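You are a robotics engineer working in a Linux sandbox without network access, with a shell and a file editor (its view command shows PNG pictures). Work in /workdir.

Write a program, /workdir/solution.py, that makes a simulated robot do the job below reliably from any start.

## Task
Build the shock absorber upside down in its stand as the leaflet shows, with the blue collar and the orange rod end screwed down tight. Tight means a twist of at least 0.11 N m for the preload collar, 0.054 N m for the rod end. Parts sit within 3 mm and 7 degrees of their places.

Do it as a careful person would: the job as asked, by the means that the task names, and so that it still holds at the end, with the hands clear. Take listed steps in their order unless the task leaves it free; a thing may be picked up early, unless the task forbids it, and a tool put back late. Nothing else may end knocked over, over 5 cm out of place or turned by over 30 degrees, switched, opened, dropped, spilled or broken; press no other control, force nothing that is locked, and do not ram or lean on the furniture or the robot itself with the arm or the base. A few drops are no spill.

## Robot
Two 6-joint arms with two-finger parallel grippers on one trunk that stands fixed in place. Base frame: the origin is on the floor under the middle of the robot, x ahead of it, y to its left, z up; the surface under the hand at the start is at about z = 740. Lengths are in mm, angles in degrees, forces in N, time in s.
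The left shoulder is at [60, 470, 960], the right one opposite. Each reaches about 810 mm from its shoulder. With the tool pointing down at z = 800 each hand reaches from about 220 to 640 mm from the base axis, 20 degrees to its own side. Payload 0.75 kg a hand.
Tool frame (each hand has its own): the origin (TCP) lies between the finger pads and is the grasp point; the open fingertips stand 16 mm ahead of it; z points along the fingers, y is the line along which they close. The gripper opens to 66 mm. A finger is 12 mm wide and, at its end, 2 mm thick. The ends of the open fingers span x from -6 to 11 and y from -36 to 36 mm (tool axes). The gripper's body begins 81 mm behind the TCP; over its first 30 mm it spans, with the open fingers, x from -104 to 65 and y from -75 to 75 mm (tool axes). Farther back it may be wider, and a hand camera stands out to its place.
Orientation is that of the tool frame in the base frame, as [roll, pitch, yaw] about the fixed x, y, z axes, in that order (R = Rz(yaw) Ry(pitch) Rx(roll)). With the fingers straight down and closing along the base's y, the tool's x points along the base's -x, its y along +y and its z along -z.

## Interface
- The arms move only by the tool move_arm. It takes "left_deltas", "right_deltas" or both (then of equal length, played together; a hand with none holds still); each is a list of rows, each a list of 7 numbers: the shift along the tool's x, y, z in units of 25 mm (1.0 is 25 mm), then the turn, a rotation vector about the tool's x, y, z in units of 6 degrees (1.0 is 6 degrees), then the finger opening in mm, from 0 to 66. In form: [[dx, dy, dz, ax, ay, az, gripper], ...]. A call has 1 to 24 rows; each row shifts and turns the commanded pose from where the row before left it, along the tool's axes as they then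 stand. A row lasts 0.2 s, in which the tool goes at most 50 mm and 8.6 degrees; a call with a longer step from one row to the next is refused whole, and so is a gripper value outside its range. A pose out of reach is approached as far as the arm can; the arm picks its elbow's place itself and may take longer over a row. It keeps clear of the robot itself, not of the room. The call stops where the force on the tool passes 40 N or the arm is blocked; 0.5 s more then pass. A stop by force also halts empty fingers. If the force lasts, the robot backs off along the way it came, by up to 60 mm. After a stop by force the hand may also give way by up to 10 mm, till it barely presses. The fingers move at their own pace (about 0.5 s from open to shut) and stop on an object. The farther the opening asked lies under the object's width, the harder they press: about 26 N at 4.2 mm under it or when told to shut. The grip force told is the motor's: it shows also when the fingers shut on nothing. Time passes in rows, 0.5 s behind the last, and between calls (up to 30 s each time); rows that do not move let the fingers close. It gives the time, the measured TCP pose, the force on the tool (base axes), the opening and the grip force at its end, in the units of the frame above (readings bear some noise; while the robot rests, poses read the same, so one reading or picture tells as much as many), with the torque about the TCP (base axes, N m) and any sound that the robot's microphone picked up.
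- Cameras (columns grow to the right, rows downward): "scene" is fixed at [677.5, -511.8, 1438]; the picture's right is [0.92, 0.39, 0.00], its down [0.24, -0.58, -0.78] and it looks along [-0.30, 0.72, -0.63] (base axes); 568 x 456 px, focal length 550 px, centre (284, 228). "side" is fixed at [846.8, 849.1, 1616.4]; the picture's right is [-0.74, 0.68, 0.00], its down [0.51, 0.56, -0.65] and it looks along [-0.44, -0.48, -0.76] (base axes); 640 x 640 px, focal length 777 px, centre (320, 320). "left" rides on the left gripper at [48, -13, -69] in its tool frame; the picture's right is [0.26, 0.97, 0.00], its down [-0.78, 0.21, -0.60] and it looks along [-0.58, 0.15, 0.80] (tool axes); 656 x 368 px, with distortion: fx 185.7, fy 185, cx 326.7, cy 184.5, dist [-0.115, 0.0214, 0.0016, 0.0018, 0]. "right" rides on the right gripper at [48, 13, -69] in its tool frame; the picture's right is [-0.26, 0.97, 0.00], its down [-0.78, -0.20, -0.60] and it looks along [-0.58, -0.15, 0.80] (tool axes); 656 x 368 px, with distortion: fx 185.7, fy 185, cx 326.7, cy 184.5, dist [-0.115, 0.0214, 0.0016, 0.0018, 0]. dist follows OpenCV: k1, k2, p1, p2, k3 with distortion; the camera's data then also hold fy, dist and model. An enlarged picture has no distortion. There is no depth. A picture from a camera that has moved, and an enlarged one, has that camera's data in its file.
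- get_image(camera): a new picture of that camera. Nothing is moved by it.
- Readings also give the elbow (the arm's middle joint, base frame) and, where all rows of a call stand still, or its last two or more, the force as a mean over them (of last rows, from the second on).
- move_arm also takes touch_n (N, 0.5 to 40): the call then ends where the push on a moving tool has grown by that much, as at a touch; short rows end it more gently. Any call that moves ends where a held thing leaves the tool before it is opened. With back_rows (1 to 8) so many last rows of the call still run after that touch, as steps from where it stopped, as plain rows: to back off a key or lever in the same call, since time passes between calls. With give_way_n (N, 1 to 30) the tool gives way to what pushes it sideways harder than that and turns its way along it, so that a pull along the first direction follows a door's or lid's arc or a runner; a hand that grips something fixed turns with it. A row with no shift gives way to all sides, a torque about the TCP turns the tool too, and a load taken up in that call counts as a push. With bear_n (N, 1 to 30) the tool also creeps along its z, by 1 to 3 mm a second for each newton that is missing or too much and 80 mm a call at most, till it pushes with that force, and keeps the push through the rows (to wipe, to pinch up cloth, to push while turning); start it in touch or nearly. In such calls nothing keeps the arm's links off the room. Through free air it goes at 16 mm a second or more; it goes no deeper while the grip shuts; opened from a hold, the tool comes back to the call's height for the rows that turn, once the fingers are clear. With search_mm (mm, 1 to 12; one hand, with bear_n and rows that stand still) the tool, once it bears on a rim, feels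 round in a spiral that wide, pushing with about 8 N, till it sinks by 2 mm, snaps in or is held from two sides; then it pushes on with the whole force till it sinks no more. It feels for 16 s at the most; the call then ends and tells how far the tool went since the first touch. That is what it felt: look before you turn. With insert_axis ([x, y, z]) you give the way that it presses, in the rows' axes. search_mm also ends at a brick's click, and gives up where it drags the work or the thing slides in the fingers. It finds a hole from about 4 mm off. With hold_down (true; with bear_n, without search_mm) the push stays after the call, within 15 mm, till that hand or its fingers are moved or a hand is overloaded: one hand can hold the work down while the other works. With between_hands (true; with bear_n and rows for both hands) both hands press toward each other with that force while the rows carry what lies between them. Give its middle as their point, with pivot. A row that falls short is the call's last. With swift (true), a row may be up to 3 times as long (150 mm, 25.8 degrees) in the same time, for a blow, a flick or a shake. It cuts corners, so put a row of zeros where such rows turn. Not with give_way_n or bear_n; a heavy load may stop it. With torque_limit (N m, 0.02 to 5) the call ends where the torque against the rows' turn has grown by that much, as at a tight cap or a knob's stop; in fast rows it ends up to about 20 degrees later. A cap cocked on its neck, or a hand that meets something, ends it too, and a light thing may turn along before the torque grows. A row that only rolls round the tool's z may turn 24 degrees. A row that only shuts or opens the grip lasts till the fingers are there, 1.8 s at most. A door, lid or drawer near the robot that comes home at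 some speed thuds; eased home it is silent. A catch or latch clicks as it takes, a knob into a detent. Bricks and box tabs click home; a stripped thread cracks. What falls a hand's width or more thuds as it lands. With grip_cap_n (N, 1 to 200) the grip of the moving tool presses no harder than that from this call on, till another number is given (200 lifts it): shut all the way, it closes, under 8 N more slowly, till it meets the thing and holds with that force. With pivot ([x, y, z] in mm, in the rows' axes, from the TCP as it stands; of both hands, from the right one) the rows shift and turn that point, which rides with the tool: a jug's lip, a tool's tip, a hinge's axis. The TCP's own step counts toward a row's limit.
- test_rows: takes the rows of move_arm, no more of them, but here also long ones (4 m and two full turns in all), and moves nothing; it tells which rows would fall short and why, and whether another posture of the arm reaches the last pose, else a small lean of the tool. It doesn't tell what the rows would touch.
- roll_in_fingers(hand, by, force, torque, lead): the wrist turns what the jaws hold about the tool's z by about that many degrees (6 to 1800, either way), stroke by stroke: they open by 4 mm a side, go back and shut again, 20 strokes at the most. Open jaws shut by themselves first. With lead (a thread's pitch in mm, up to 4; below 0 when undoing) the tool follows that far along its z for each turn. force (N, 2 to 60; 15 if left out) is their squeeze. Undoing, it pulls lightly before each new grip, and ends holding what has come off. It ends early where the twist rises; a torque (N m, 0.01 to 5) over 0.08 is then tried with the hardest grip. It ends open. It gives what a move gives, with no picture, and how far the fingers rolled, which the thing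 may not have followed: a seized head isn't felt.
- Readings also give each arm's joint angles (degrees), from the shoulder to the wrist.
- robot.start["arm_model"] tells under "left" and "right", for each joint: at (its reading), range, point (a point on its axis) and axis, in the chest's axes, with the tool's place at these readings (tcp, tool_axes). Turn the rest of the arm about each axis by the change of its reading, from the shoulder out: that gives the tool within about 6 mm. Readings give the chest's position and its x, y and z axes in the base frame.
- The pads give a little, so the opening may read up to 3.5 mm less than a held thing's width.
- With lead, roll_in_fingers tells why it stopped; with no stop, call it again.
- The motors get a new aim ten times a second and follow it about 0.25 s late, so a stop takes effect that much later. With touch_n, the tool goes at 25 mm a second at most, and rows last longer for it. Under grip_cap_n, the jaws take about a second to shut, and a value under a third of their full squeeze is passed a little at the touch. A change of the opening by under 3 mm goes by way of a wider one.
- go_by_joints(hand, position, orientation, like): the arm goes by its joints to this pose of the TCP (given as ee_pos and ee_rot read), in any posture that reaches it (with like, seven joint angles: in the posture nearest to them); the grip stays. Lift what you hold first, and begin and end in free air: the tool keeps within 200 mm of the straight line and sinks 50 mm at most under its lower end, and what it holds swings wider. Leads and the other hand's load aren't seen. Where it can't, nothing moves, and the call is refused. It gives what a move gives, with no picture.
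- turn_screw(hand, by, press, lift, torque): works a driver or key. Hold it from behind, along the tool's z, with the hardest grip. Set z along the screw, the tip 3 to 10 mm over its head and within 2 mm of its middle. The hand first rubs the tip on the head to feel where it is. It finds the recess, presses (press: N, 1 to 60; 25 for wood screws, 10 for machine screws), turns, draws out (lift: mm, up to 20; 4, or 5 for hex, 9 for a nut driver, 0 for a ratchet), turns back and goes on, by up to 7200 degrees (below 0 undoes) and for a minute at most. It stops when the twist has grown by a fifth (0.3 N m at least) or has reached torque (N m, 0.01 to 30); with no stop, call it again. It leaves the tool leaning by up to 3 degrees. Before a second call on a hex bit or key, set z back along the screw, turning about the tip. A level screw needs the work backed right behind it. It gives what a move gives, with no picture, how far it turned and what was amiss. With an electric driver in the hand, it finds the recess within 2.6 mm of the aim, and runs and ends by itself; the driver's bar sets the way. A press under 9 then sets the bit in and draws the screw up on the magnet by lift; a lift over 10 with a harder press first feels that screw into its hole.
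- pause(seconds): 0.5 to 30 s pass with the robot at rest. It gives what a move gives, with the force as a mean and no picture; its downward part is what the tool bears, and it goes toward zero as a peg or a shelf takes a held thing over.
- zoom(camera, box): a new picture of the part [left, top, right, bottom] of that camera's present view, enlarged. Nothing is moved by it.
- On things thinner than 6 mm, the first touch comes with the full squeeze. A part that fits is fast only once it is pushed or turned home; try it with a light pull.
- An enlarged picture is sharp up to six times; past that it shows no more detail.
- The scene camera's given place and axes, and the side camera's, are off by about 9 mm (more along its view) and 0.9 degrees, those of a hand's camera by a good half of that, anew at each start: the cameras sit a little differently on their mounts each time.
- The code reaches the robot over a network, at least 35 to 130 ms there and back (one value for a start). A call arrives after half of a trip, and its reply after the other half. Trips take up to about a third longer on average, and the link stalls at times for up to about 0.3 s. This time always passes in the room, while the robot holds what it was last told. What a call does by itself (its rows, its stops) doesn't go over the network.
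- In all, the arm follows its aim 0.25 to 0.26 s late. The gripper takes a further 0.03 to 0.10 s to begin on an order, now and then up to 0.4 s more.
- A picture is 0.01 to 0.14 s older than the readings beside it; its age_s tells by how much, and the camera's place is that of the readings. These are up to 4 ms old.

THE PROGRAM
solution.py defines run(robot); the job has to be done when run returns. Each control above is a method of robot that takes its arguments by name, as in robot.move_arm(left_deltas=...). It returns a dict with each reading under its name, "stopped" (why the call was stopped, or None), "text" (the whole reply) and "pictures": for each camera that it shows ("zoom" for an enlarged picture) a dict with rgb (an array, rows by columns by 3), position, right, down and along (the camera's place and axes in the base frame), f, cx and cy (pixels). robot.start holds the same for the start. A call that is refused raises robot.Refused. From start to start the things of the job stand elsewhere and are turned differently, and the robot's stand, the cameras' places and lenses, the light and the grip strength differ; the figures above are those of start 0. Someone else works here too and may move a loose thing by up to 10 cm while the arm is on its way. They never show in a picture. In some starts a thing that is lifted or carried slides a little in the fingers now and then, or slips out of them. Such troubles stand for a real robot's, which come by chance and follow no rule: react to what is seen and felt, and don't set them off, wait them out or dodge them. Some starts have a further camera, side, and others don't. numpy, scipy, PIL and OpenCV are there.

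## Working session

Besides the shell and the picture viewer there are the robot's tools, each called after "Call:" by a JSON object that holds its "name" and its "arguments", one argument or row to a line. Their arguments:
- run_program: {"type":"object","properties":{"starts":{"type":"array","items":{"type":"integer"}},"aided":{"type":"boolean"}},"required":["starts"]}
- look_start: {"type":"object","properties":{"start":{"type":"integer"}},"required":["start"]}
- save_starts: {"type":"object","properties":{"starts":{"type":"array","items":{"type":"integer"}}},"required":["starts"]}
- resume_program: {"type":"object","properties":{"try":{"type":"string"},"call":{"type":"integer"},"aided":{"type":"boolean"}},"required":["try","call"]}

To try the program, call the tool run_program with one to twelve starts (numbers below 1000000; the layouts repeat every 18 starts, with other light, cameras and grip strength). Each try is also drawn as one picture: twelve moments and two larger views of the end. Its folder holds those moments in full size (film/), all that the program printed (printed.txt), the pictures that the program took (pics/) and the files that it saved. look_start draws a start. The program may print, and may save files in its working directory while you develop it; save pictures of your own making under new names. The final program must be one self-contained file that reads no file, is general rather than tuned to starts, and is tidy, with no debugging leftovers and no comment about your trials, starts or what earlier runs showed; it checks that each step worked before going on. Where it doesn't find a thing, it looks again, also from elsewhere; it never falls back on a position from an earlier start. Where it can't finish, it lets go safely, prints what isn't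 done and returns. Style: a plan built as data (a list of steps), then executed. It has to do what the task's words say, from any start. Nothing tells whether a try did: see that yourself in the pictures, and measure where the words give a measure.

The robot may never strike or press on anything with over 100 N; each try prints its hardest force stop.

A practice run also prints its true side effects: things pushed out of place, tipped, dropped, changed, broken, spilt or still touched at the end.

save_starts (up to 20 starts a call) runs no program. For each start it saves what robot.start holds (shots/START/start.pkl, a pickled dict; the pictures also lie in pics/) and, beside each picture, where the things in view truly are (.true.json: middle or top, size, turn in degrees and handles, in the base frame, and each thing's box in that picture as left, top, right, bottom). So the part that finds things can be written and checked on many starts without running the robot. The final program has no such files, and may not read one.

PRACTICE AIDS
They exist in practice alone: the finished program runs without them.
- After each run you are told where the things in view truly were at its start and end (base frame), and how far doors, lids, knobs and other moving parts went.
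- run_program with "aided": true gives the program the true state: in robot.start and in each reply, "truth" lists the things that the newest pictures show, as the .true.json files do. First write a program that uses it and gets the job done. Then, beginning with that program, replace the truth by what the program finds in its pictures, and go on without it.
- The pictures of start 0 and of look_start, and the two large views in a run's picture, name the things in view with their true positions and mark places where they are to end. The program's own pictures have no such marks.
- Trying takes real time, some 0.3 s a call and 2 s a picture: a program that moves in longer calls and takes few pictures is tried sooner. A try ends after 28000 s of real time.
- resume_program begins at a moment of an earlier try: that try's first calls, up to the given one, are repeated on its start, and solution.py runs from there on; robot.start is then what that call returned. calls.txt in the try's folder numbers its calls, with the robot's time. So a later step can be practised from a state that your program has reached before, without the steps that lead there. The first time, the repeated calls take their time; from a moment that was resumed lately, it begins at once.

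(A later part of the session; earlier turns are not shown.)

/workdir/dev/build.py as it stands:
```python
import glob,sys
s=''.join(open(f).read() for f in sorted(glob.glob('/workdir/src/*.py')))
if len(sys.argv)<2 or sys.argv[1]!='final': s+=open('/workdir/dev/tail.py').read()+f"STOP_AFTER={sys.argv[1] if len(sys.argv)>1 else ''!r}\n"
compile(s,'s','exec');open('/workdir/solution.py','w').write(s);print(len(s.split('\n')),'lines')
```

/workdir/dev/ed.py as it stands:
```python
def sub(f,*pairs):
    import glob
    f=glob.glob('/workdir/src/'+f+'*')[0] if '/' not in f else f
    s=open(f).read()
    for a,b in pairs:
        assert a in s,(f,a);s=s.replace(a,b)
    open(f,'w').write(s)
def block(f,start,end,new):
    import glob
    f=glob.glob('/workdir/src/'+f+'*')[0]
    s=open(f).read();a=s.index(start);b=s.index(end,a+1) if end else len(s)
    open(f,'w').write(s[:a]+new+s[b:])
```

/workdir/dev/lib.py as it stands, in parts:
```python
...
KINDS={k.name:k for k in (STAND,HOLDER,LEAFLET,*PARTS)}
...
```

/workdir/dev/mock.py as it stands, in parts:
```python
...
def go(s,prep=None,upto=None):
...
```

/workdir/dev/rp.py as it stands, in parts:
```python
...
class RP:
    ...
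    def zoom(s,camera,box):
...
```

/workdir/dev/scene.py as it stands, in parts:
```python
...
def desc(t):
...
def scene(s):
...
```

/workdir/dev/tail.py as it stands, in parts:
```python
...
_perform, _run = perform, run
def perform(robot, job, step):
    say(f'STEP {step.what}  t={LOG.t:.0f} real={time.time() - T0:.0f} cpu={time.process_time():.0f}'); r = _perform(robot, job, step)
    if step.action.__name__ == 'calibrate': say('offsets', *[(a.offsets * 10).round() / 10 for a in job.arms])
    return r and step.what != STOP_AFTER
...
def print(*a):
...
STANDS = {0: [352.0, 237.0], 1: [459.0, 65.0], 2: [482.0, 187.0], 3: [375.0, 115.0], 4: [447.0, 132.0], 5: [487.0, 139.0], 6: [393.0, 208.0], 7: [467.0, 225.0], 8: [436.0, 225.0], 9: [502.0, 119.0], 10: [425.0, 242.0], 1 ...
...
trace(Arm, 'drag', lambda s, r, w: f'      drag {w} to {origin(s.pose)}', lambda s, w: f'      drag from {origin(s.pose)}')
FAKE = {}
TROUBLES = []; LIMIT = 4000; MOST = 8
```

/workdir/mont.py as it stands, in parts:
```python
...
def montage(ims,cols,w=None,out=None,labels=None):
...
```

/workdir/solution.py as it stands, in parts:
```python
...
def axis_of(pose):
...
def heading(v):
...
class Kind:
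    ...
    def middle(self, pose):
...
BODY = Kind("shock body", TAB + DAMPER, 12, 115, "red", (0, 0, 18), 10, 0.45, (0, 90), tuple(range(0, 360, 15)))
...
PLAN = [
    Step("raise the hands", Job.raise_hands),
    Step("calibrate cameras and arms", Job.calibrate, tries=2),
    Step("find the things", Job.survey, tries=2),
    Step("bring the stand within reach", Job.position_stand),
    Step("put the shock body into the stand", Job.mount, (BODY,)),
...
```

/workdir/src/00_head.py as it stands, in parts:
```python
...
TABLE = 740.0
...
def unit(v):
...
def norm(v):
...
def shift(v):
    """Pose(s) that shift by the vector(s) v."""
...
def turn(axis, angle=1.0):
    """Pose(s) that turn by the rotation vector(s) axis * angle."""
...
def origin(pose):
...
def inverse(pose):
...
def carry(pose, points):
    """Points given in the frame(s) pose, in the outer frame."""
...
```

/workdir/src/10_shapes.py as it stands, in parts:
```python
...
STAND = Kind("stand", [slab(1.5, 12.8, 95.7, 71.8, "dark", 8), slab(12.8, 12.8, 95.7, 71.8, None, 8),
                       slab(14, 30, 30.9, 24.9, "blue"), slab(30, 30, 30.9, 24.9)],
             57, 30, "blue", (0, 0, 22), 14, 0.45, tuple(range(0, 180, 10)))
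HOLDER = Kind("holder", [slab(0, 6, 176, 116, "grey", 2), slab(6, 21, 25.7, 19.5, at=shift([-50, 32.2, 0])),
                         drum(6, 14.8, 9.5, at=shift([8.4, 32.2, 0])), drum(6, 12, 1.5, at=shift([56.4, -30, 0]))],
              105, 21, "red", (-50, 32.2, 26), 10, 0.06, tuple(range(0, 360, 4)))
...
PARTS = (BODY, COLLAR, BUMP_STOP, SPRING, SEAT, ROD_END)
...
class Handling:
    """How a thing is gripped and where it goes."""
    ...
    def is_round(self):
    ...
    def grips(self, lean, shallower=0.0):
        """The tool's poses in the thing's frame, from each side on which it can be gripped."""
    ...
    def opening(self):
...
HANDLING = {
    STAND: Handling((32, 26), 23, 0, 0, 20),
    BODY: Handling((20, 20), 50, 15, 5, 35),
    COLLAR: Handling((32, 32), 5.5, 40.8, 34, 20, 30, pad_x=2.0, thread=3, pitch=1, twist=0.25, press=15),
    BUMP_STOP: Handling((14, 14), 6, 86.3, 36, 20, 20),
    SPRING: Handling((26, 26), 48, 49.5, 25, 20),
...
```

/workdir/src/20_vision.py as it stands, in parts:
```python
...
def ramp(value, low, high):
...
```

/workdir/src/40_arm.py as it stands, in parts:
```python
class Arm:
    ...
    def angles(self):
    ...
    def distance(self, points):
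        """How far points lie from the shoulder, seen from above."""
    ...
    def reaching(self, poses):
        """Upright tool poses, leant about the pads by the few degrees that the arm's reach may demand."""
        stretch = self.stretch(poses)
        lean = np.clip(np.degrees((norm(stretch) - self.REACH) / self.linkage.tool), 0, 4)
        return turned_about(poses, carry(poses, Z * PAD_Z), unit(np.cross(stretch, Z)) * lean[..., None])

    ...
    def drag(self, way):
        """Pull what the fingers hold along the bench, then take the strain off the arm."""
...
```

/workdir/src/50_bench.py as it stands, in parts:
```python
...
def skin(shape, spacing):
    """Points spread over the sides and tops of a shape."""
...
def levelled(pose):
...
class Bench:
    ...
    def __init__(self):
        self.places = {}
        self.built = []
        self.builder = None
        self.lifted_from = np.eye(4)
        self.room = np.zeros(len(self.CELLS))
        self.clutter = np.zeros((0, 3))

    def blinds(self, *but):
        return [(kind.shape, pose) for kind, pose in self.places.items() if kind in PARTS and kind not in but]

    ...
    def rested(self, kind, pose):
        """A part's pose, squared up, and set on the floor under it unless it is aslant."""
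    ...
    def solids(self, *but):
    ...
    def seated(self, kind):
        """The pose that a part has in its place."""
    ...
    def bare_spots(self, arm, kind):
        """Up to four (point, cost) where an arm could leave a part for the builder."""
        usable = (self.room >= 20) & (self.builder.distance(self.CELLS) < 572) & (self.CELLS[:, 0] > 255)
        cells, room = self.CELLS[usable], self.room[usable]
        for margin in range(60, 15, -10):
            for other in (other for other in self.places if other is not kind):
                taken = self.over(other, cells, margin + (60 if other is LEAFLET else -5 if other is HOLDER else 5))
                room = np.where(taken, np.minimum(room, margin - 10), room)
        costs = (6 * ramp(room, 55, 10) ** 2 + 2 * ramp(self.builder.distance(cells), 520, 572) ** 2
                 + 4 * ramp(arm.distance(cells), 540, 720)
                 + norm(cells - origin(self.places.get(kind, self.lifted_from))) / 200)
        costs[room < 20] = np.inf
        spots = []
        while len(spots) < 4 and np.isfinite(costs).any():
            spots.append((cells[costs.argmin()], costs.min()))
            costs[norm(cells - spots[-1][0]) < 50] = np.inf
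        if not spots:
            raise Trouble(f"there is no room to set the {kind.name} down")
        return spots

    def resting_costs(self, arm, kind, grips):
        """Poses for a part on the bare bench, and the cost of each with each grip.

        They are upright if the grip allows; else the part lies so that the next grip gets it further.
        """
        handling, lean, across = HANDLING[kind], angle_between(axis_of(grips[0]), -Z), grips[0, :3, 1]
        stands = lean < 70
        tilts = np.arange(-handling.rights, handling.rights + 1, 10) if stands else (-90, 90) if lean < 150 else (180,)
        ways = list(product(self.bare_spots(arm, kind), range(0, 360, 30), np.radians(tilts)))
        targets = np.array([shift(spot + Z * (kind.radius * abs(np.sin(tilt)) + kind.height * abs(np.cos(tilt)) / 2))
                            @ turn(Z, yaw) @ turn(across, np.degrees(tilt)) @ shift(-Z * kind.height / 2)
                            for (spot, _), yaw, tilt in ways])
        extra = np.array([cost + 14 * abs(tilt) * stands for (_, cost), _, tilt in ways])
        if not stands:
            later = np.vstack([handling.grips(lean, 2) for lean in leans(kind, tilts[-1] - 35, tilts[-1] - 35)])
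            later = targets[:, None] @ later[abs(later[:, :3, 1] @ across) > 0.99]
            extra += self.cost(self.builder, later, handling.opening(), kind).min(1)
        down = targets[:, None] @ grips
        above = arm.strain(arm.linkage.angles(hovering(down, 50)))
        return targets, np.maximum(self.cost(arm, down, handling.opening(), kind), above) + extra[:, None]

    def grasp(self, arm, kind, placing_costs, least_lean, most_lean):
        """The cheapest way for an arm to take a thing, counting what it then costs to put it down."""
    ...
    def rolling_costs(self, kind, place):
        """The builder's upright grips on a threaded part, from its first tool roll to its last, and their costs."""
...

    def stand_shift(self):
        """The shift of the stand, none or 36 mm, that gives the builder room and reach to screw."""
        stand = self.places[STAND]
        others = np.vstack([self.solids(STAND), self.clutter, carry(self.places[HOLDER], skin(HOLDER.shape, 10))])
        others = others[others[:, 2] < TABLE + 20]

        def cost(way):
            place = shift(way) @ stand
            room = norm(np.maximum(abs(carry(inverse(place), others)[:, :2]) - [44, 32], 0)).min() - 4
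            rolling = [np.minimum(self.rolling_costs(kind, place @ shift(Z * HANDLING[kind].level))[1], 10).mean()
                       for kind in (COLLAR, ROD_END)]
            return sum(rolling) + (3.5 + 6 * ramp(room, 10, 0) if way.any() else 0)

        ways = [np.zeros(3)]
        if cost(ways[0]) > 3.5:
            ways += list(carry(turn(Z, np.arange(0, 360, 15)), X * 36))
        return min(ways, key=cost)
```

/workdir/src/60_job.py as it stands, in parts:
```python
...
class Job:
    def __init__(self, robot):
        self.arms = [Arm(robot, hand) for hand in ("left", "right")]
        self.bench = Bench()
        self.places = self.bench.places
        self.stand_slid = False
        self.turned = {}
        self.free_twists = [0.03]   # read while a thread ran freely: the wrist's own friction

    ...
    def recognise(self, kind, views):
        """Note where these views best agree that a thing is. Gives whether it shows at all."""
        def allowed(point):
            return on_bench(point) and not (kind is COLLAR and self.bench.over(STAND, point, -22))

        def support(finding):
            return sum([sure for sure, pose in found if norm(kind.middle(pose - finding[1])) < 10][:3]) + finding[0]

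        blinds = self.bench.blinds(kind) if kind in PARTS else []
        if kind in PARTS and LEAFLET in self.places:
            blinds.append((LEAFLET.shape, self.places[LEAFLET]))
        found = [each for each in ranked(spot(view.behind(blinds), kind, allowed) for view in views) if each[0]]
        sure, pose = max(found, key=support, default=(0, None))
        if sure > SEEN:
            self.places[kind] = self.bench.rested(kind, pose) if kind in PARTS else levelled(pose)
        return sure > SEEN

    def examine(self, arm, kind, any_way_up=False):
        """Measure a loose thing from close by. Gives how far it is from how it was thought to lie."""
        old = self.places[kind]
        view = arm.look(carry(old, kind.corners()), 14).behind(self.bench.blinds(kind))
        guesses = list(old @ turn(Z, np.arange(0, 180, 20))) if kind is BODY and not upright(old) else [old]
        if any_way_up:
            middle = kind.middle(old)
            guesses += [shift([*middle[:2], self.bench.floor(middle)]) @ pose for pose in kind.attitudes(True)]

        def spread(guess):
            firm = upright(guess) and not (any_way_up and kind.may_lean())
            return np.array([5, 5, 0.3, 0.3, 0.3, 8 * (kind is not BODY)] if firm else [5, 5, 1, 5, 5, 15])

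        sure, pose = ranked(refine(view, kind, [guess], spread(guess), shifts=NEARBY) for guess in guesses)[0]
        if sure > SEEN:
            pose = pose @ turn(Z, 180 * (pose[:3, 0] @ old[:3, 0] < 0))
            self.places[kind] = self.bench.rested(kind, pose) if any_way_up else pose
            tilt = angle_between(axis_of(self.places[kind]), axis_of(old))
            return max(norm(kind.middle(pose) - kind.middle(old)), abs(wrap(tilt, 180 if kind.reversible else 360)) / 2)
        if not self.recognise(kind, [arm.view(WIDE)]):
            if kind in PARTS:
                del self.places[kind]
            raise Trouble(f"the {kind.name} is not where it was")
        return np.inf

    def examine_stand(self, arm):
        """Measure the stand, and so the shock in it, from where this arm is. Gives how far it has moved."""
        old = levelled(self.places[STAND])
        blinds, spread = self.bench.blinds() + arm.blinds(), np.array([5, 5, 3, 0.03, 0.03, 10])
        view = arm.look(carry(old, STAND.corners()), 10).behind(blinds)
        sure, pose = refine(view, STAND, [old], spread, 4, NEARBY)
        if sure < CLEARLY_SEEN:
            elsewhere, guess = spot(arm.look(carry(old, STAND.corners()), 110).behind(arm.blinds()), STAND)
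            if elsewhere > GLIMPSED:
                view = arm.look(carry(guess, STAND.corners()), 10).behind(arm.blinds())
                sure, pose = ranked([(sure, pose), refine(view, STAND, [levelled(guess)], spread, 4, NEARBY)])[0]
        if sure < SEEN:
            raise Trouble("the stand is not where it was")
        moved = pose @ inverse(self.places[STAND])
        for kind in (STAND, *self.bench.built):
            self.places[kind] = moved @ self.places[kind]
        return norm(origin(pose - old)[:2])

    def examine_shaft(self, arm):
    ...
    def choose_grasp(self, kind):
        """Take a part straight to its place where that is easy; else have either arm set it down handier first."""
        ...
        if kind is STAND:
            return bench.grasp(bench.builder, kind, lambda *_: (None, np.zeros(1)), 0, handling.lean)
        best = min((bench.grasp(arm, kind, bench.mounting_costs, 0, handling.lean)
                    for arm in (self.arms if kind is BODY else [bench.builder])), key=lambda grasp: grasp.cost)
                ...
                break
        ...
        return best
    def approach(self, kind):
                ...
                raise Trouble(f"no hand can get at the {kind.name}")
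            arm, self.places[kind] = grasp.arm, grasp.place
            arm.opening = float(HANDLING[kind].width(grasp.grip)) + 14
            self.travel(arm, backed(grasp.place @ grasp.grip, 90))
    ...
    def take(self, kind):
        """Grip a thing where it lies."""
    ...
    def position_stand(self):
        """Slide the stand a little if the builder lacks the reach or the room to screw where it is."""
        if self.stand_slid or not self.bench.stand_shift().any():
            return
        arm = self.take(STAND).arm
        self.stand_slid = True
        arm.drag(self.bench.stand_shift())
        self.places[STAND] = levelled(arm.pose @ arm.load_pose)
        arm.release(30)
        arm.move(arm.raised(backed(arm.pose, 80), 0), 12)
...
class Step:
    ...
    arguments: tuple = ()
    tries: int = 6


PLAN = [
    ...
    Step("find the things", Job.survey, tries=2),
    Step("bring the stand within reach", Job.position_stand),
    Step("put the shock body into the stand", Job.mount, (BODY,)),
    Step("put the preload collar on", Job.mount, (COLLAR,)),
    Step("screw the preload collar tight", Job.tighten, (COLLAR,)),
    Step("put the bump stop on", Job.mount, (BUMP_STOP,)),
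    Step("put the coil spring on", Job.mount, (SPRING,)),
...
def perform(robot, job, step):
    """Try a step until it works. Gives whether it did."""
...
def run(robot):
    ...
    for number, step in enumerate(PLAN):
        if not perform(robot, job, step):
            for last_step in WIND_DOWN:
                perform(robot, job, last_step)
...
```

```bash
cd /workdir/dev; export OMP_NUM_THREADS=1 OPENBLAS_NUM_THREADS=1; cat > e1.py <<'EOF'
from ed import *
sub('10',("STAND: Handling((32, 26), 23, 0, 0, 20)","STAND: Handling((32, 26), 23, 0, 0, 65)"))
sub('40',("self.linkage.tool), 0, 4)","self.linkage.tool), 0, 6)"))
sub('50',("""        self.lifted_from = np.eye(4)
""","""        self.lifted_from = np.eye(4)
        self.slid = np.zeros(3)     # how far the robot itself has shifted the stand
"""),
("""    def blinds(self, *but):
        return [(kind.shape, pose) for kind, pose in self.places""",'''    def note(self, kind, pose):
        """Take down a thing's pose; the stand takes along what is built in it."""
        for part in self.built if kind is STAND else ():
            self.places[part] = pose @ inverse(self.places[STAND]) @ self.places[part]
        self.places[kind] = pose

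    def blinds(self, *but):
        return [(kind.shape, pose) for kind, pose in self.places'''),
("""        costs = (6 * ramp(room, 55, 10) ** 2 + 2 * ramp(self.builder.distance(cells), 520, 572) ** 2
                 + 4 * ramp(arm.distance(cells), 540, 720)
                 + norm(cells - origin(self.places.get(kind, self.lifted_from))) / 200)
""","""        away = norm(cells - origin(self.places.get(kind, self.lifted_from)))
        costs = (6 * ramp(room, 55, 10) ** 2 + 2 * ramp(self.builder.distance(cells), 520, 572) ** 2
                 + 4 * ramp(arm.distance(cells), 540, 720) + 2 * ramp(cells[:, 0], 290, 255)
                 + 2 * ramp(away, 40, 20) + away / 200)
"""),
("""        if not stands:
            later = np.vstack""","""        if stands:
            later = targets[len(tilts) // 2::len(tilts), None] @ handling.grips(0)[::6 if handling.is_round() else 1]
            extra += np.minimum(self.cost(self.builder, later, handling.opening(), kind).min(1), 6).repeat(len(tilts))
        else:
            later = np.vstack"""),
)
block('50',"    def stand_shift(self):",None,'''    def stand_shift(self):
        """The shift of the stand, if any, that gives the builder room and reach to screw; 36 mm in all at most."""
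        stand = self.places[STAND]
        others = np.vstack([self.solids(STAND, *self.built), self.clutter,
                            carry(self.places[HOLDER], skin(HOLDER.shape, 10))])
        others = others[others[:, 2] < TABLE + 20]

        def cost(way):
            place = shift(way) @ stand
            room = norm(np.maximum(abs(carry(inverse(place), others)[:, :2]) - [44, 32], 0)).min() - 4
            rolling = [np.minimum(self.rolling_costs(kind, place @ shift(Z * HANDLING[kind].level))[1], 10).mean()
                       for kind in (COLLAR, ROD_END) if kind not in self.built]
            return sum(rolling) + (3.5 + 6 * ramp(room, 10, 0) if way.any() else 8 * ramp(norm(self.slid), 40, 47))

        ways = [np.zeros(3)]
        if cost(ways[0]) > 3.5:
            ways += list(carry(turn(Z, np.arange(0, 360, 15)), X * 36) - self.slid)
        return min(ways, key=cost)


''')
sub('60',("        self.stand_slid = False\n",""),
("self.places[kind] = self.bench.rested(kind, pose) if kind in PARTS else levelled(pose)","self.bench.note(kind, self.bench.rested(kind, pose) if kind in PARTS else levelled(pose))"),
("self.places[kind] = self.bench.rested(kind, pose) if any_way_up else pose","self.bench.note(kind, self.bench.rested(kind, pose) if any_way_up else pose)"),
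("""        moved = pose @ inverse(self.places[STAND])
        for kind in (STAND, *self.bench.built):
            self.places[kind] = moved @ self.places[kind]
        return norm(origin(pose - old)[:2])
""","""        self.bench.note(STAND, pose)
        moved = origin(levelled(pose) - old)
        if norm(moved) < 25:        # any more is someone else's doing
            self.bench.slid += moved
        return norm(moved)
"""),
("""            arm, self.places[kind] = grasp.arm, grasp.place
""","""            self.bench.note(kind, grasp.place)
            arm = grasp.arm
"""),
("""        if self.stand_slid or not self.bench.stand_shift().any():
            return
        arm = self.take(STAND).arm
        self.stand_slid = True
        arm.drag(self.bench.stand_shift())
        self.places[STAND] = levelled(arm.pose @ arm.load_pose)
""","""        if not self.bench.stand_shift().any():
            return
        arm = self.take(STAND).arm
        try:
            arm.drag(self.bench.stand_shift())
        finally:
            place = levelled(arm.pose @ arm.load_pose)
            self.bench.slid += origin(place - levelled(self.places[STAND]))
            self.bench.note(STAND, place)
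"""),
("""    tries: int = 6
""","""    tries: int = 6
    vital: bool = True
"""),
("""Job.position_stand),
""","""Job.position_stand, vital=False),
"""),
("""    Step("put the bump stop on",""","""    Step("keep the stand within reach", Job.position_stand, tries=3, vital=False),
    Step("put the bump stop on","""),
("        if not perform(robot, job, step):\n            for last","        if not perform(robot, job, step) and step.vital:\n            for last"),
)
EOF
python e1.py; cat > d7.py <<'EOF'
from mock import *
# second slide: grasp of the stand with body and collar in it
for s in eval(sys.argv[1]):
    J,B,A=scene(s);t0=time.time();w=B.stand_shift();B.note(STAND,shift(w)@B.places[STAND]);B.slid+=w
    for p in PARTS[:2]: B.places[p]=B.seated(p);B.built.append(p)
    u=unit((origin(B.places[STAND])-A[0].linkage.shoulder)*[1,1,0]);o=[];P=B.places[STAND]
    for c in (-18,-8,0,8,12,18):
        B.note(STAND,shift(u*c)@P);B.slid=w+u*c;v=B.stand_shift();o.append(v[:2].round() if v.any() else '-')
    g=J.choose_grasp(STAND)
    print(s,w[:2].round(),*o,desc(g),g.arm and (round((g.place@g.grip)[2,0],2),g.arm.linkage.angles(g.place@g.grip).round()),round(time.time()-t0),flush=True)
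EOF
python d7.py "range(9)" & python d7.py "range(9,18)" > /tmp/o2; wait; cat /tmp/o2
```

```text
0 [0. 0.] - - - - - - l4.9(l30) (np.float64(-0.5), array([-34., -34.,  72.,  -9.,  81., 166.])) 2
1 [0. 0.] - - - - - [-13.  49.] l5.4(l35) (np.float64(-0.57), array([-53., -33.,  72.,  45.,  31., -75.])) 2
2 [ -0. -36.] - - - - [-10.   7.] [-14.  11.] l8.1(l30) (np.float64(-0.5), array([-47., -32.,  67.,  38.,  51., -95.])) 4
3 [0. 0.] - - - - - - l12.4(l30) (np.float64(-0.5), array([-54., -47.,  98.,  49.,  17., -70.])) 3
4 [ -0. -36.] - - - - [-9.  8.] [-13.  13.] l8.6(l30) (np.float64(-0.5), array([-50., -38.,  79.,  37.,  28., -64.])) 4
5 [0. 0.] - - - - - - l8.2(l30) (np.float64(-0.5), array([-45., -36.,  76.,  38.,  33., -71.])) 2
6 [0. 0.] - - - - - - l5.9(l35) (np.float64(-0.57), array([ -47.,  -25.,   55.,   18.,   90., -152.])) 2
7 [0. 0.] - - - - - - l5.4(l30) (np.float64(-0.5), array([-40., -44.,  92.,  49.,  30., -90.])) 2
8 [0. 0.] - - - - - - l8.5(l30) (np.float64(-0.5), array([ -45.,  -43.,   90.,   45.,   43., -107.])) 2
9 [0. 0.] - - - - - - l9.0(l30) (np.float64(-0.5), array([-38., -36.,  75.,  -3.,  20.,   4.])) 2
10 [0. 0.] - - - - - - l4.8(l30) (np.float64(-0.5), array([-25., -27.,  57., -15.,  86., 153.])) 2
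11 [0. 0.] - - - - - - l5.2(l35) (np.float64(-0.57), array([ -61.,  -29.,   62.,   31.,   77., -131.])) 3
12 [0. 0.] - - - - - - l5.9(l35) (np.float64(-0.57), array([ -47.,  -41.,   90.,   57.,   34., -102.])) 2
13 [-18.  31.] [ 12. -13.] - - - - [-12.  13.] l7.1(l30) (np.float64(-0.5), array([-42., -31.,  66., -31.,  34.,  58.])) 3
14 [ -9. -35.] - - - - [-15.  14.] [-18.  19.] l8.2(l30) (np.float64(-0.5), array([ -68.,  -35.,   74.,   39.,   51., -101.])) 3
15 [0. 0.] - - - - - - l7.4(l30) (np.float64(-0.5), array([-40., -42.,  89., -43.,  23.,  69.])) 2
16 [0. 0.] - - - - - - l7.5(l35) (np.float64(-0.57), array([ -56.,  -46.,   99.,   69.,   25., -104.])) 2
17 [ 25. -25.] - - - [-14.  -0.] [-17.   2.] [-21.   6.] l5.3(l30) (np.float64(-0.5), array([-31., -33.,  69., -21.,  77., 145.])) 4
```

```bash
cd /workdir/dev; export OMP_NUM_THREADS=1 OPENBLAS_NUM_THREADS=1; cat > e1.py <<'EOF'
from ed import *
sub('10',("STAND: Handling((32, 26), 23, 0, 0, 65)","STAND: Handling((32, 26), 23, 0, 0, 20)"))
sub('60',("""            return bench.grasp(bench.builder, kind, lambda *_: (None, np.zeros(1)), 0, handling.lean)
""","""            leaning = (40, 45) if bench.built else (0, handling.lean)   # the hand has to get past the shock
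            return bench.grasp(bench.builder, kind, lambda *_: (None, np.zeros(1)), *leaning)
"""))
sub('/workdir/dev/tail.py',("cpu={time.process_time():.0f}'); r = _perform(robot, job, step)","""cpu={time.process_time():.0f} slid={job.bench.slid}')
    fake = np.zeros(3)
    if step.what.startswith('keep the stand') and layout_of() in FORCE:
        B = job.bench; fake = 49 * unit(B.slid if norm(B.slid) > 20 else (origin(B.places[STAND]) - [420, 130, 0]) * [1, 1, 0]) - B.slid; B.slid += fake
    r = _perform(robot, job, step); job.bench.slid -= fake"""),
("FAKE = {}","""def layout_of():
    t = next((t for l in LOG.log for t in l[2].get('truth', []) if t['name'] == 'shock stand'), None)
    return t and min(STANDS, key=lambda k: norm(np.array(STANDS[k]) - t['centre'][:2]))
FORCE = range(18)
FAKE = {}"""))
EOF
python e1.py; python d7.py "range(9)" & python d7.py "range(9,18)" > /tmp/o2; wait; cat /tmp/o2
```

```text
0 [0. 0.] - - - - - - l6.6(l40) (np.float64(-0.64), array([-33., -27.,  62., -10.,  94., 167.])) 0
1 [0. 0.] - - - - - [-13.  49.] l7.5(l40) (np.float64(-0.64), array([-54., -33.,  75.,  60.,  29., -90.])) 1
2 [ -0. -36.] - - - - [-10.   7.] [-14.  11.] l9.8(l40) (np.float64(-0.64), array([ -51.,  -31.,   70.,   52.,   52., -108.])) 2
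3 [0. 0.] - - - - - - l18.6(l40) (np.float64(-0.64), array([ -56.,  -47.,  105.,  105.,   18., -127.])) 1
4 [ -0. -36.] - - - - [-9.  8.] [-13.  13.] l11.7(l40) (np.float64(-0.64), array([-52., -38.,  86.,  71.,  24., -98.])) 2
5 [0. 0.] - - - - - - l10.6(l40) (np.float64(-0.64), array([-47., -37.,  82.,  65.,  30., -99.])) 1
6 [0. 0.] - - - - - - l8.7(l40) (np.float64(-0.64), array([-24., -48., 108., -82.,  33., 130.])) 1
7 [0. 0.] - - - - - - l8.1(l40) (np.float64(-0.64), array([ -43.,  -43.,   97.,   75.,   32., -117.])) 1
8 [0. 0.] - - - - - - l10.2(l40) (np.float64(-0.64), array([ -49.,  -41.,   92.,   59.,   47., -123.])) 1
9 [0. 0.] - - - - - - inf None 0
10 [0. 0.] - - - - - - l9.0(l40) (np.float64(-0.64), array([ -46.,  -48.,  108.,   85.,   31., -129.])) 1
11 [0. 0.] - - - - - - l6.5(l40) (np.float64(-0.64), array([ -63.,  -26.,   60.,   35.,   81., -133.])) 1
12 [0. 0.] - - - - - - l7.6(l40) (np.float64(-0.64), array([ -49.,  -41.,   92.,   69.,   35., -114.])) 1
13 [-18.  31.] [ 12. -13.] - - - - [-12.  13.] inf None 2
14 [ -9. -35.] - - - - [-15.  14.] [-18.  19.] l9.8(l40) (np.float64(-0.64), array([ -72.,  -33.,   75.,   52.,   53., -114.])) 2
15 [0. 0.] - - - - - - l9.8(l40) (np.float64(-0.64), array([ -60.,  -33.,   75.,   53.,   52., -113.])) 1
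16 [0. 0.] - - - - - - l9.3(l40) (np.float64(-0.64), array([ -58.,  -45.,  101.,   85.,   27., -121.])) 1
17 [ 25. -25.] - - - [-14.  -0.] [-17.   2.] [-21.   6.] l7.7(l40) (np.float64(-0.64), array([-29., -27.,  61., -25.,  88., 147.])) 3
```

```bash
cd /workdir; ls runs/031_start144/pics/*zoom.png | sed 's/.*\///' | sort -n | tail -70 | tr '\n' ' '; python - <<'EOF'
import glob,os,json
from mont import montage
fs=sorted(glob.glob('runs/031_start144/pics/*zoom.png'),key=lambda f:int(os.path.basename(f).split('_')[0]))
sel=fs[-72:-28:2]+fs[-2:]
montage(sel,6,260,'v/a.jpg',[os.path.basename(f) for f in sel])
EOF
```

```text
441_zoom.png 443_zoom.png 446_zoom.png 452_zoom.png 454_zoom.png 456_zoom.png 460_zoom.png 461_zoom.png 462_zoom.png 466_zoom.png 483_zoom.png 489_zoom.png 490_zoom.png 493_zoom.png 497_zoom.png 505_zoom.png 507_zoom.png 509_zoom.png 513_zoom.png 514_zoom.png 515_zoom.png 520_zoom.png 530_zoom.png 535_zoom.png 536_zoom.png 541_zoom.png 544_zoom.png 551_zoom.png 555_zoom.png 557_zoom.png 560_zoom.png 575_zoom.png 578_zoom.png 582_zoom.png 584_zoom.png 586_zoom.png 590_zoom.png 591_zoom.png 592_zoom.png 598_zoom.png 607_zoom.png 617_zoom.png 618_zoom.png 621_zoom.png 624_zoom.png 625_zoom.png 633_zoom.png 634_zoom.png 644_zoom.png 645_zoom.png 656_zoom.png 657_zoom.png 665_zoom.png 666_zoom.png 676_zoom.png 677_zoom.png 687_zoom.png 688_zoom.png 696_zoom.png 697_zoom.png 708_zoom.png 709_zoom.png 718_zoom.png 719_zoom.png 729_zoom.png 730_zoom.png 739_zoom.png 748_zoom.png 757_zoom.png 758_zoom.png 
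```

View /workdir/v/a.jpg

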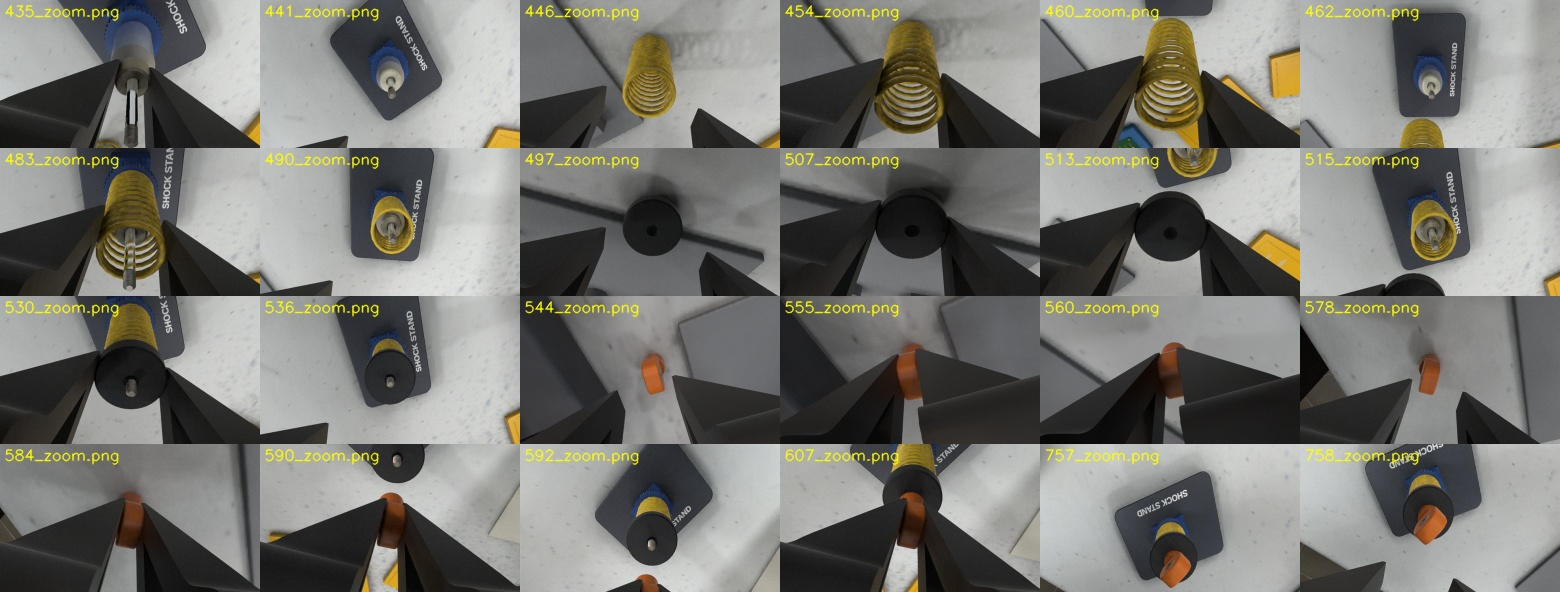

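```bash
cd /workdir/dev; export OMP_NUM_THREADS=1 OPENBLAS_NUM_THREADS=1; cat > e1.py <<'EOF'
from ed import *
sub('10',("STAND: Handling((32, 26), 23, 0, 0, 20)","STAND: Handling((32, 26), 23, 0, 0, 45)"))
sub('60',("""            leaning = (40, 45) if bench.built else (0, handling.lean)   # the hand has to get past the shock
            return bench.grasp(bench.builder, kind, lambda *_: (None, np.zeros(1)), *leaning)
""","""            return bench.grasp(bench.builder, kind, lambda *_: (None, np.zeros(1)), 0, handling.lean)
"""))
EOF
python e1.py; timeout 550 python mock.py "range(9)" & timeout 550 python mock.py "range(9,18)" > /tmp/o2; wait; cat /tmp/o2
```

```text
0 ok calls 326 rows 2072 cpu 62 detours []
1 ok calls 364 rows 2668 cpu 66 detours []
2 ok calls 374 rows 2597 cpu 99 detours [85]
3 ok calls 342 rows 2261 cpu 60 detours [83]
4 ok calls 341 rows 2300 cpu 42 detours []
5 ok calls 300 rows 2007 cpu 43 detours []
6 ok calls 296 rows 1863 cpu 22 detours []
7 ok calls 284 rows 1748 cpu 35 detours []
8 ok calls 376 rows 2616 cpu 68 detours []
9 ok calls 358 rows 2603 cpu 76 detours []
10 ok calls 308 rows 1878 cpu 31 detours [84]
11 ok calls 360 rows 2501 cpu 64 detours []
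12 ok calls 279 rows 1594 cpu 14 detours []
13 ok calls 349 rows 2566 cpu 80 detours [115]
14 ok calls 378 rows 2690 cpu 70 detours []
15 ok calls 300 rows 1963 cpu 29 detours []
16 ok calls 373 rows 2537 cpu 67 detours [87]
17 ok calls 325 rows 2021 cpu 38 detours [114]
```

```bash
cd /workdir/dev; export OMP_NUM_THREADS=1 OPENBLAS_NUM_THREADS=1; cp ../solution.py ../snap/final031.py; python build.py; cp -r ../src ../snap/src032
cat > d8.py <<'EOF'
from mock import *
# body dropped anywhere near its carrying way
rng=np.random.default_rng(int(sys.argv[1]))
_c=Job.take
def tk(s,k): g=_c(s,k);SEQ.append(desc(g));return g
Job.take=tk
k=KINDS[sys.argv[2]] if len(sys.argv)>2 else BODY
for n in range(40):
    SEQ=[];seed=rng.integers(1e6)
    def prep(J,B):
        global info
        r=np.random.default_rng(seed);w=B.stand_shift();B.note(STAND,shift(w)@B.places[STAND]);a,b=origin(B.places[k]),origin(B.places[STAND])
        for p in PARTS[:PARTS.index(k)]: B.places[p]=B.seated(p);B.built.append(p)
        while 1:
            c=a+(b-a)*r.uniform()+r.normal(0,45,3);c[2]=TABLE+12
            P=B.rested(k,shift(c)@turn(Z,r.uniform(0,360))@turn(X,90)@turn(Z,r.uniform(0,180)*(k is BODY))@shift(-Z*k.height/2))
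            pts=carry(P,B.SKINS[k]);o=np.vstack([B.solids(k),B.clutter])
            if norm(pts[:,None,:2]-o[:,:2]).min()>4 and B.room[norm(B.CELLS-c).argmin()]>10: break
        B.places[k]=P;info=k.middle(P).round(),round(heading(axis_of(P))),round(norm(pts[:,None,:2]-o[:,:2]).min())
    PLAN[:]=[Step('up',Job.raise_hands),Step(k.name,Job.mount,(k,))]
    go(seed%18,prep);print('   ',seed,k.name,info,SEQ,flush=True)
EOF
nohup nice -n 19 python d8.py 1 > /tmp/d8.txt 2>&1 &
```

```text
2012 lines
```

Call:
{"name": "run_program", "arguments": {
  "starts": [139,147,148,149,151,153,155,157,158,161,162,163],
  "aided": true
}}

```text
start 139: the program ran to its end; ended at 1350 s after 816 calls; force stops 0; side effects: none; picture: runs/033_start139/film.png
truly, at the start (base frame, mm): shock stand middle [465.0, 11.0, 755.0], turned 103.0 degrees; shock body middle [473.0, -102.0, 804.0], turned -90.0 degrees; bump stop middle [449.0, -313.0, 745.0], turned 44.0 degrees; coil spring middle [378.0, 60.0, 772.0], turned -139.0 degrees; spring seat middle [500.0, -318.0, 746.0], turned -4.0 degrees; preload collar middle [322.0, -131.0, 744.0], turned -127.0 degrees; rod end middle [331.0, 1.0, 753.0], turned 168.0 degrees; throttle lever middle [590.0, -221.0, 796.0], slid to -0.0 (shut -22.0, open 22.0); transmitter power switch middle [578.0, -258.0, 780.0], turned to -12.0 degrees (shut -12.0, open 12.0); steering wheel middle [596.0, -305.0, 789.0], turned to -0.0 degrees (shut -35.0, open 35.0); transmitter battery middle [613.0, -255.0, 786.0], turned -86.0 degrees; shock parts holder middle [440.0, -152.0, 751.0], turned -90.0 degrees; radio transmitter middle [607.0, -264.0, 788.0], turned -86.0 degrees; soldering iron middle [652.0, -415.0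, 788.0], turned -90.0 degrees; iron cord middle [534.0, -475.0, 748.0]; spare hood middle [611.0, 50.0, 744.0], turned -77.0 degrees
truly, at the end (base frame, mm): shock stand middle [450.0, 33.0, 755.0], turned 94.0 degrees; shock body middle [450.0, 33.0, 813.0], turned -89.0 degrees; bump stop middle [450.0, 33.0, 832.0], turned -6.0 degrees; coil spring middle [450.0, 33.0, 821.0], turned -158.0 degrees; spring seat middle [450.0, 33.0, 855.0], turned 177.0 degrees; preload collar middle [450.0, 33.0, 785.0], turned -119.0 degrees; rod end middle [450.0, 33.0, 875.0], turned -164.0 degrees; leaflet middle [400.0, 423.0, 873.0], turned -86.0 degrees; temperature dial middle [462.0, -602.0, 816.0], turned to 0.0 degrees (shut 0.0, open 240.0); left tow shackle middle [372.0, -660.0, 827.0], turned to 0.0 degrees (shut 0.0, open 100.0); soldering station switch middle [444.0, -554.0, 762.0], turned to -12.0 degrees (shut -12.0, open 12.0); right tow shackle middle [428.0, -660.0, 827.0], turned to 0.0 degrees (shut 0.0, open 100.0); sandpaper sheet middle [383.0, -596.0, 741.0], its own corners [[406.0, -544.0, 740.0], [327.0, -586.0, 740.0], [360.0, -648.0, 740.0], [439.0, -606.0, 740.0]], 100% lying open; soldering station middle [567.0, -600.0, 794.0], turned -90.0 degrees; iron cord middle [534.0, -475.0, 748.0]; steering wheel middle [596.0, -305.0, 789.0], turned to -0.0 degrees (shut -35.0, open 35.0)
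truly, parts that move: throttle lever slides from -22 (shut) to 22 (open) mm: -0 at the start, -0 to -0 on the way, -0 at the end; transmitter power switch turns from -12 (shut) to 12 (open) degrees: -12 at the start, -12 to -12 on the way, -12 at the end; steering wheel turns from -35 (shut) to 35 (open) degrees: -0 at the start, -0 to -0 on the way, -0 at the end; temperature dial turns from 0 (shut) to 240 (open) degrees: 0 at the start, 0 to 0 on the way, 0 at the end; left tow shackle turns from 0 (shut) to 100 (open) degrees: 0 at the start, 0 to 0 on the way, 0 at the end; soldering station switch turns from -12 (shut) to 12 (open) degrees: -12 at the start, -12 to -12 on the way, -12 at the end; right tow shackle turns from 0 (shut) to 100 (open) degrees: 0 at the start, 0 to 0 on the way, 0 at the end
keep the stand within reach: no hand can get at the stand
keep the stand within reach: no hand can get at the stand
keep the stand within reach: no hand can get at the stand
put the bump stop on: the bump stop is not where it was
The shock absorber is built.

start 147: the program ran to its end; ended at 1251 s after 812 calls; force stops 0; side effects: none; picture: runs/033_start147/film.png
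truly, at the start (base frame, mm): shock stand middle [375.0, 116.0, 755.0], turned 62.0 degrees; shock body middle [389.0, -75.0, 804.0], turned -80.0 degrees; bump stop middle [462.0, -5.0, 745.0], turned 61.0 degrees; coil spring middle [388.0, 14.0, 772.0], turned 71.0 degrees; spring seat middle [469.0, -85.0, 746.0], turned 104.0 degrees; preload collar middle [312.0, -206.0, 748.0], turned 169.0 degrees; rod end middle [252.0, 12.0, 753.0], turned 57.0 degrees; shock parts holder middle [366.0, -130.0, 751.0], turned -80.0 degrees; leaflet middle [360.0, 445.0, 873.0], turned -89.0 degrees; throttle lever middle [540.0, -221.0, 796.0], slid to -0.0 (shut -22.0, open 22.0); lamp board jig middle [535.0, -110.0, 749.0], turned -90.0 degrees; spare tailgate middle [543.0, 214.0, 745.0], turned -101.0 degrees; transmitter power switch middle [528.0, -258.0, 780.0], turned to -12.0 degrees (shut -12.0, open 12.0); roof hatch middle [543.0, 363.0, 744.0], turned -73.0 degrees; transmitter battery middle [563.0, -255.0, 786.0], turned -86.0 degrees; spare hood middle [561.0, 51.0, 744.0], turned -77.0 degrees
truly, at the end (base frame, mm): shock stand middle [418.0, 90.0, 755.0], turned 62.0 degrees; shock body middle [418.0, 90.0, 813.0], turned 58.0 degrees; bump stop middle [418.0, 90.0, 832.0], turned 83.0 degrees; coil spring middle [418.0, 91.0, 821.0], turned 88.0 degrees; spring seat middle [418.0, 90.0, 855.0], turned 107.0 degrees; preload collar middle [418.0, 90.0, 785.0], turned 93.0 degrees; rod end middle [418.0, 90.0, 875.0], turned 178.0 degrees; leaflet middle [360.0, 445.0, 873.0], turned -89.0 degrees; temperature dial middle [412.0, -602.0, 816.0], turned to 0.0 degrees (shut 0.0, open 240.0); left tow shackle middle [322.0, -660.0, 827.0], turned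 to 0.0 degrees (shut 0.0, open 100.0); right tow shackle middle [378.0, -660.0, 827.0], turned to 0.0 degrees (shut 0.0, open 100.0); soldering station middle [517.0, -599.0, 794.0], turned -90.0 degrees; steering wheel middle [546.0, -305.0, 789.0], turned to -0.0 degrees (shut -35.0, open 35.0); iron cord middle [484.0, -475.0, 748.0]; sandpaper sheet middle [333.0, -596.0, 741.0], its own corners [[356.0, -544.0, 740.0], [277.0, -586.0, 740.0], [310.0, -648.0, 740.0], [389.0, -606.0, 740.0]], 100% lying open; transmitter power switch middle [528.0, -258.0, 780.0], turned to -12.0 degrees (shut -12.0, open 12.0)
truly, parts that move: throttle lever slides from -22 (shut) to 22 (open) mm: -0 at the start, -0 to -0 on the way, -0 at the end; transmitter power switch turns from -12 (shut) to 12 (open) degrees: -12 at the start, -12 to -12 on the way, -12 at the end; steering wheel turns from -35 (shut) to 35 (open) degrees: -0 at the start, -0 to -0 on the way, -0 at the end; temperature dial turns from 0 (shut) to 240 (open) degrees: 0 at the start, 0 to 0 on the way, 0 at the end; left tow shackle turns from 0 (shut) to 100 (open) degrees: 0 at the start, 0 to 0 on the way, 0 at the end; right tow shackle turns from 0 (shut) to 100 (open) degrees: 0 at the start, 0 to 0 on the way, 0 at the end
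keep the stand within reach: the fingers missed the stand
keep the stand within reach: the fingers missed the stand
The shock absorber is built.

start 148: the program ran to its end; ended at 1164 s after 784 calls; force stops 0; side effects: none; picture: runs/033_start148/film.png
truly, at the start (base frame, mm): shock stand middle [447.0, 132.0, 755.0], turned 74.0 degrees; shock body middle [487.0, -41.0, 804.0], turned -93.0 degrees; bump stop middle [454.0, -255.0, 745.0], turned 82.0 degrees; coil spring middle [326.0, -37.0, 772.0], turned 96.0 degrees; spring seat middle [340.0, 133.0, 746.0], turned 23.0 degrees; preload collar middle [529.0, 40.0, 744.0], turned 99.0 degrees; rod end middle [294.0, -116.0, 753.0], turned 100.0 degrees; shock parts holder middle [452.0, -89.0, 751.0], turned -93.0 degrees; spare hood middle [611.0, 100.0, 744.0], turned -77.0 degrees; leaflet middle [423.0, 438.0, 873.0], turned -90.0 degrees; spare tailgate middle [593.0, 264.0, 745.0], turned -101.0 degrees; lamp board jig middle [585.0, -60.0, 749.0], turned -90.0 degrees; throttle lever middle [590.0, -171.0, 796.0], slid to -0.0 (shut -22.0, open 22.0); transmitter power switch middle [578.0, -208.0, 780.0], turned to -12.0 degrees (shut -12.0, open 12.0); print support scrap middle [658.0, -33.0, 747.0], turned -60.0 degrees
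truly, at the end (base frame, mm): shock stand middle [445.0, 108.0, 755.0], turned 71.0 degrees; shock body middle [445.0, 108.0, 813.0], turned -112.0 degrees; bump stop middle [444.0, 108.0, 832.0], turned 92.0 degrees; coil spring middle [444.0, 108.0, 821.0], turned 72.0 degrees; spring seat middle [444.0, 108.0, 855.0], turned 40.0 degrees; preload collar middle [445.0, 108.0, 785.0], turned -48.0 degrees; rod end middle [445.0, 108.0, 875.0], turned 160.0 degrees; leaflet middle [423.0, 438.0, 873.0], turned -90.0 degrees; left tow shackle middle [372.0, -610.0, 827.0], turned to 0.0 degrees (shut 0.0, open 100.0); temperature dial middle [462.0, -552.0, 816.0], turned to 0.0 degrees (shut 0.0, open 240.0); soldering station switch middle [444.0, -504.0, 762.0], turned to -12.0 degrees (shut -12.0, open 12.0); sandpaper sheet middle [383.0, -546.0, 741.0], its own corners [[406.0, -494.0, 740.0], [327.0, -536.0, 740.0], [360.0, -598.0, 740.0], [439.0, -556.0, 740.0]], 100% lying open; soldering station middle [567.0, -550.0, 794.0], turned -90.0 degrees; iron cord middle [534.0, -425.0, 748.0]; left front truck wheel middle [304.0, -706.0, 793.0], turned to 0.0 degrees (shut 0.0, open 360.0); steering wheel middle [596.0, -255.0, 789.0], turned to -0.0 degrees (shut -35.0, open 35.0)
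truly, parts that move: throttle lever slides from -22 (shut) to 22 (open) mm: -0 at the start, -0 to -0 on the way, -0 at the end; transmitter power switch turns from -12 (shut) to 12 (open) degrees: -12 at the start, -12 to -12 on the way, -12 at the end; steering wheel turns from -35 (shut) to 35 (open) degrees: -0 at the start, -0 to -0 on the way, -0 at the end; soldering station switch turns from -12 (shut) to 12 (open) degrees: -12 at the start, -12 to -12 on the way, -12 at the end; left front truck wheel turns from 0 (shut) to 360 (open) degrees: 0 at the start, 0 to 0 on the way, 0 at the end; left tow shackle turns from 0 (shut) to 100 (open) degrees: 0 at the start, 0 to 0 on the way, 0 at the end; temperature dial turns from 0 (shut) to 240 (open) degrees: 0 at the start, 0 to 0 on the way, 0 at the end
The shock absorber is built.

start 149: the program ran to its end; ended at 1047 s after 659 calls; force stops 0; side effects: none; picture: runs/033_start149/film.png
truly, at the start (base frame, mm): shock stand middle [487.0, 139.0, 755.0], turned -93.0 degrees; shock body middle [539.0, -13.0, 804.0], turned -92.0 degrees; bump stop middle [394.0, 109.0, 745.0], turned 109.0 degrees; coil spring middle [366.0, 7.0, 772.0], turned 95.0 degrees; spring seat middle [443.0, 19.0, 749.0], turned -59.0 degrees; preload collar middle [500.0, -139.0, 750.0], turned -133.0 degrees; rod end middle [350.0, 46.0, 753.0], turned 44.0 degrees; leaflet middle [447.0, 486.0, 873.0], turned -87.0 degrees; shock parts holder middle [505.0, -62.0, 751.0], turned -92.0 degrees; spare tailgate middle [643.0, 314.0, 745.0], turned -101.0 degrees; roof hatch middle [643.0, 463.0, 744.0], turned -73.0 degrees; spare hood middle [661.0, 150.0, 744.0], turned -77.0 degrees
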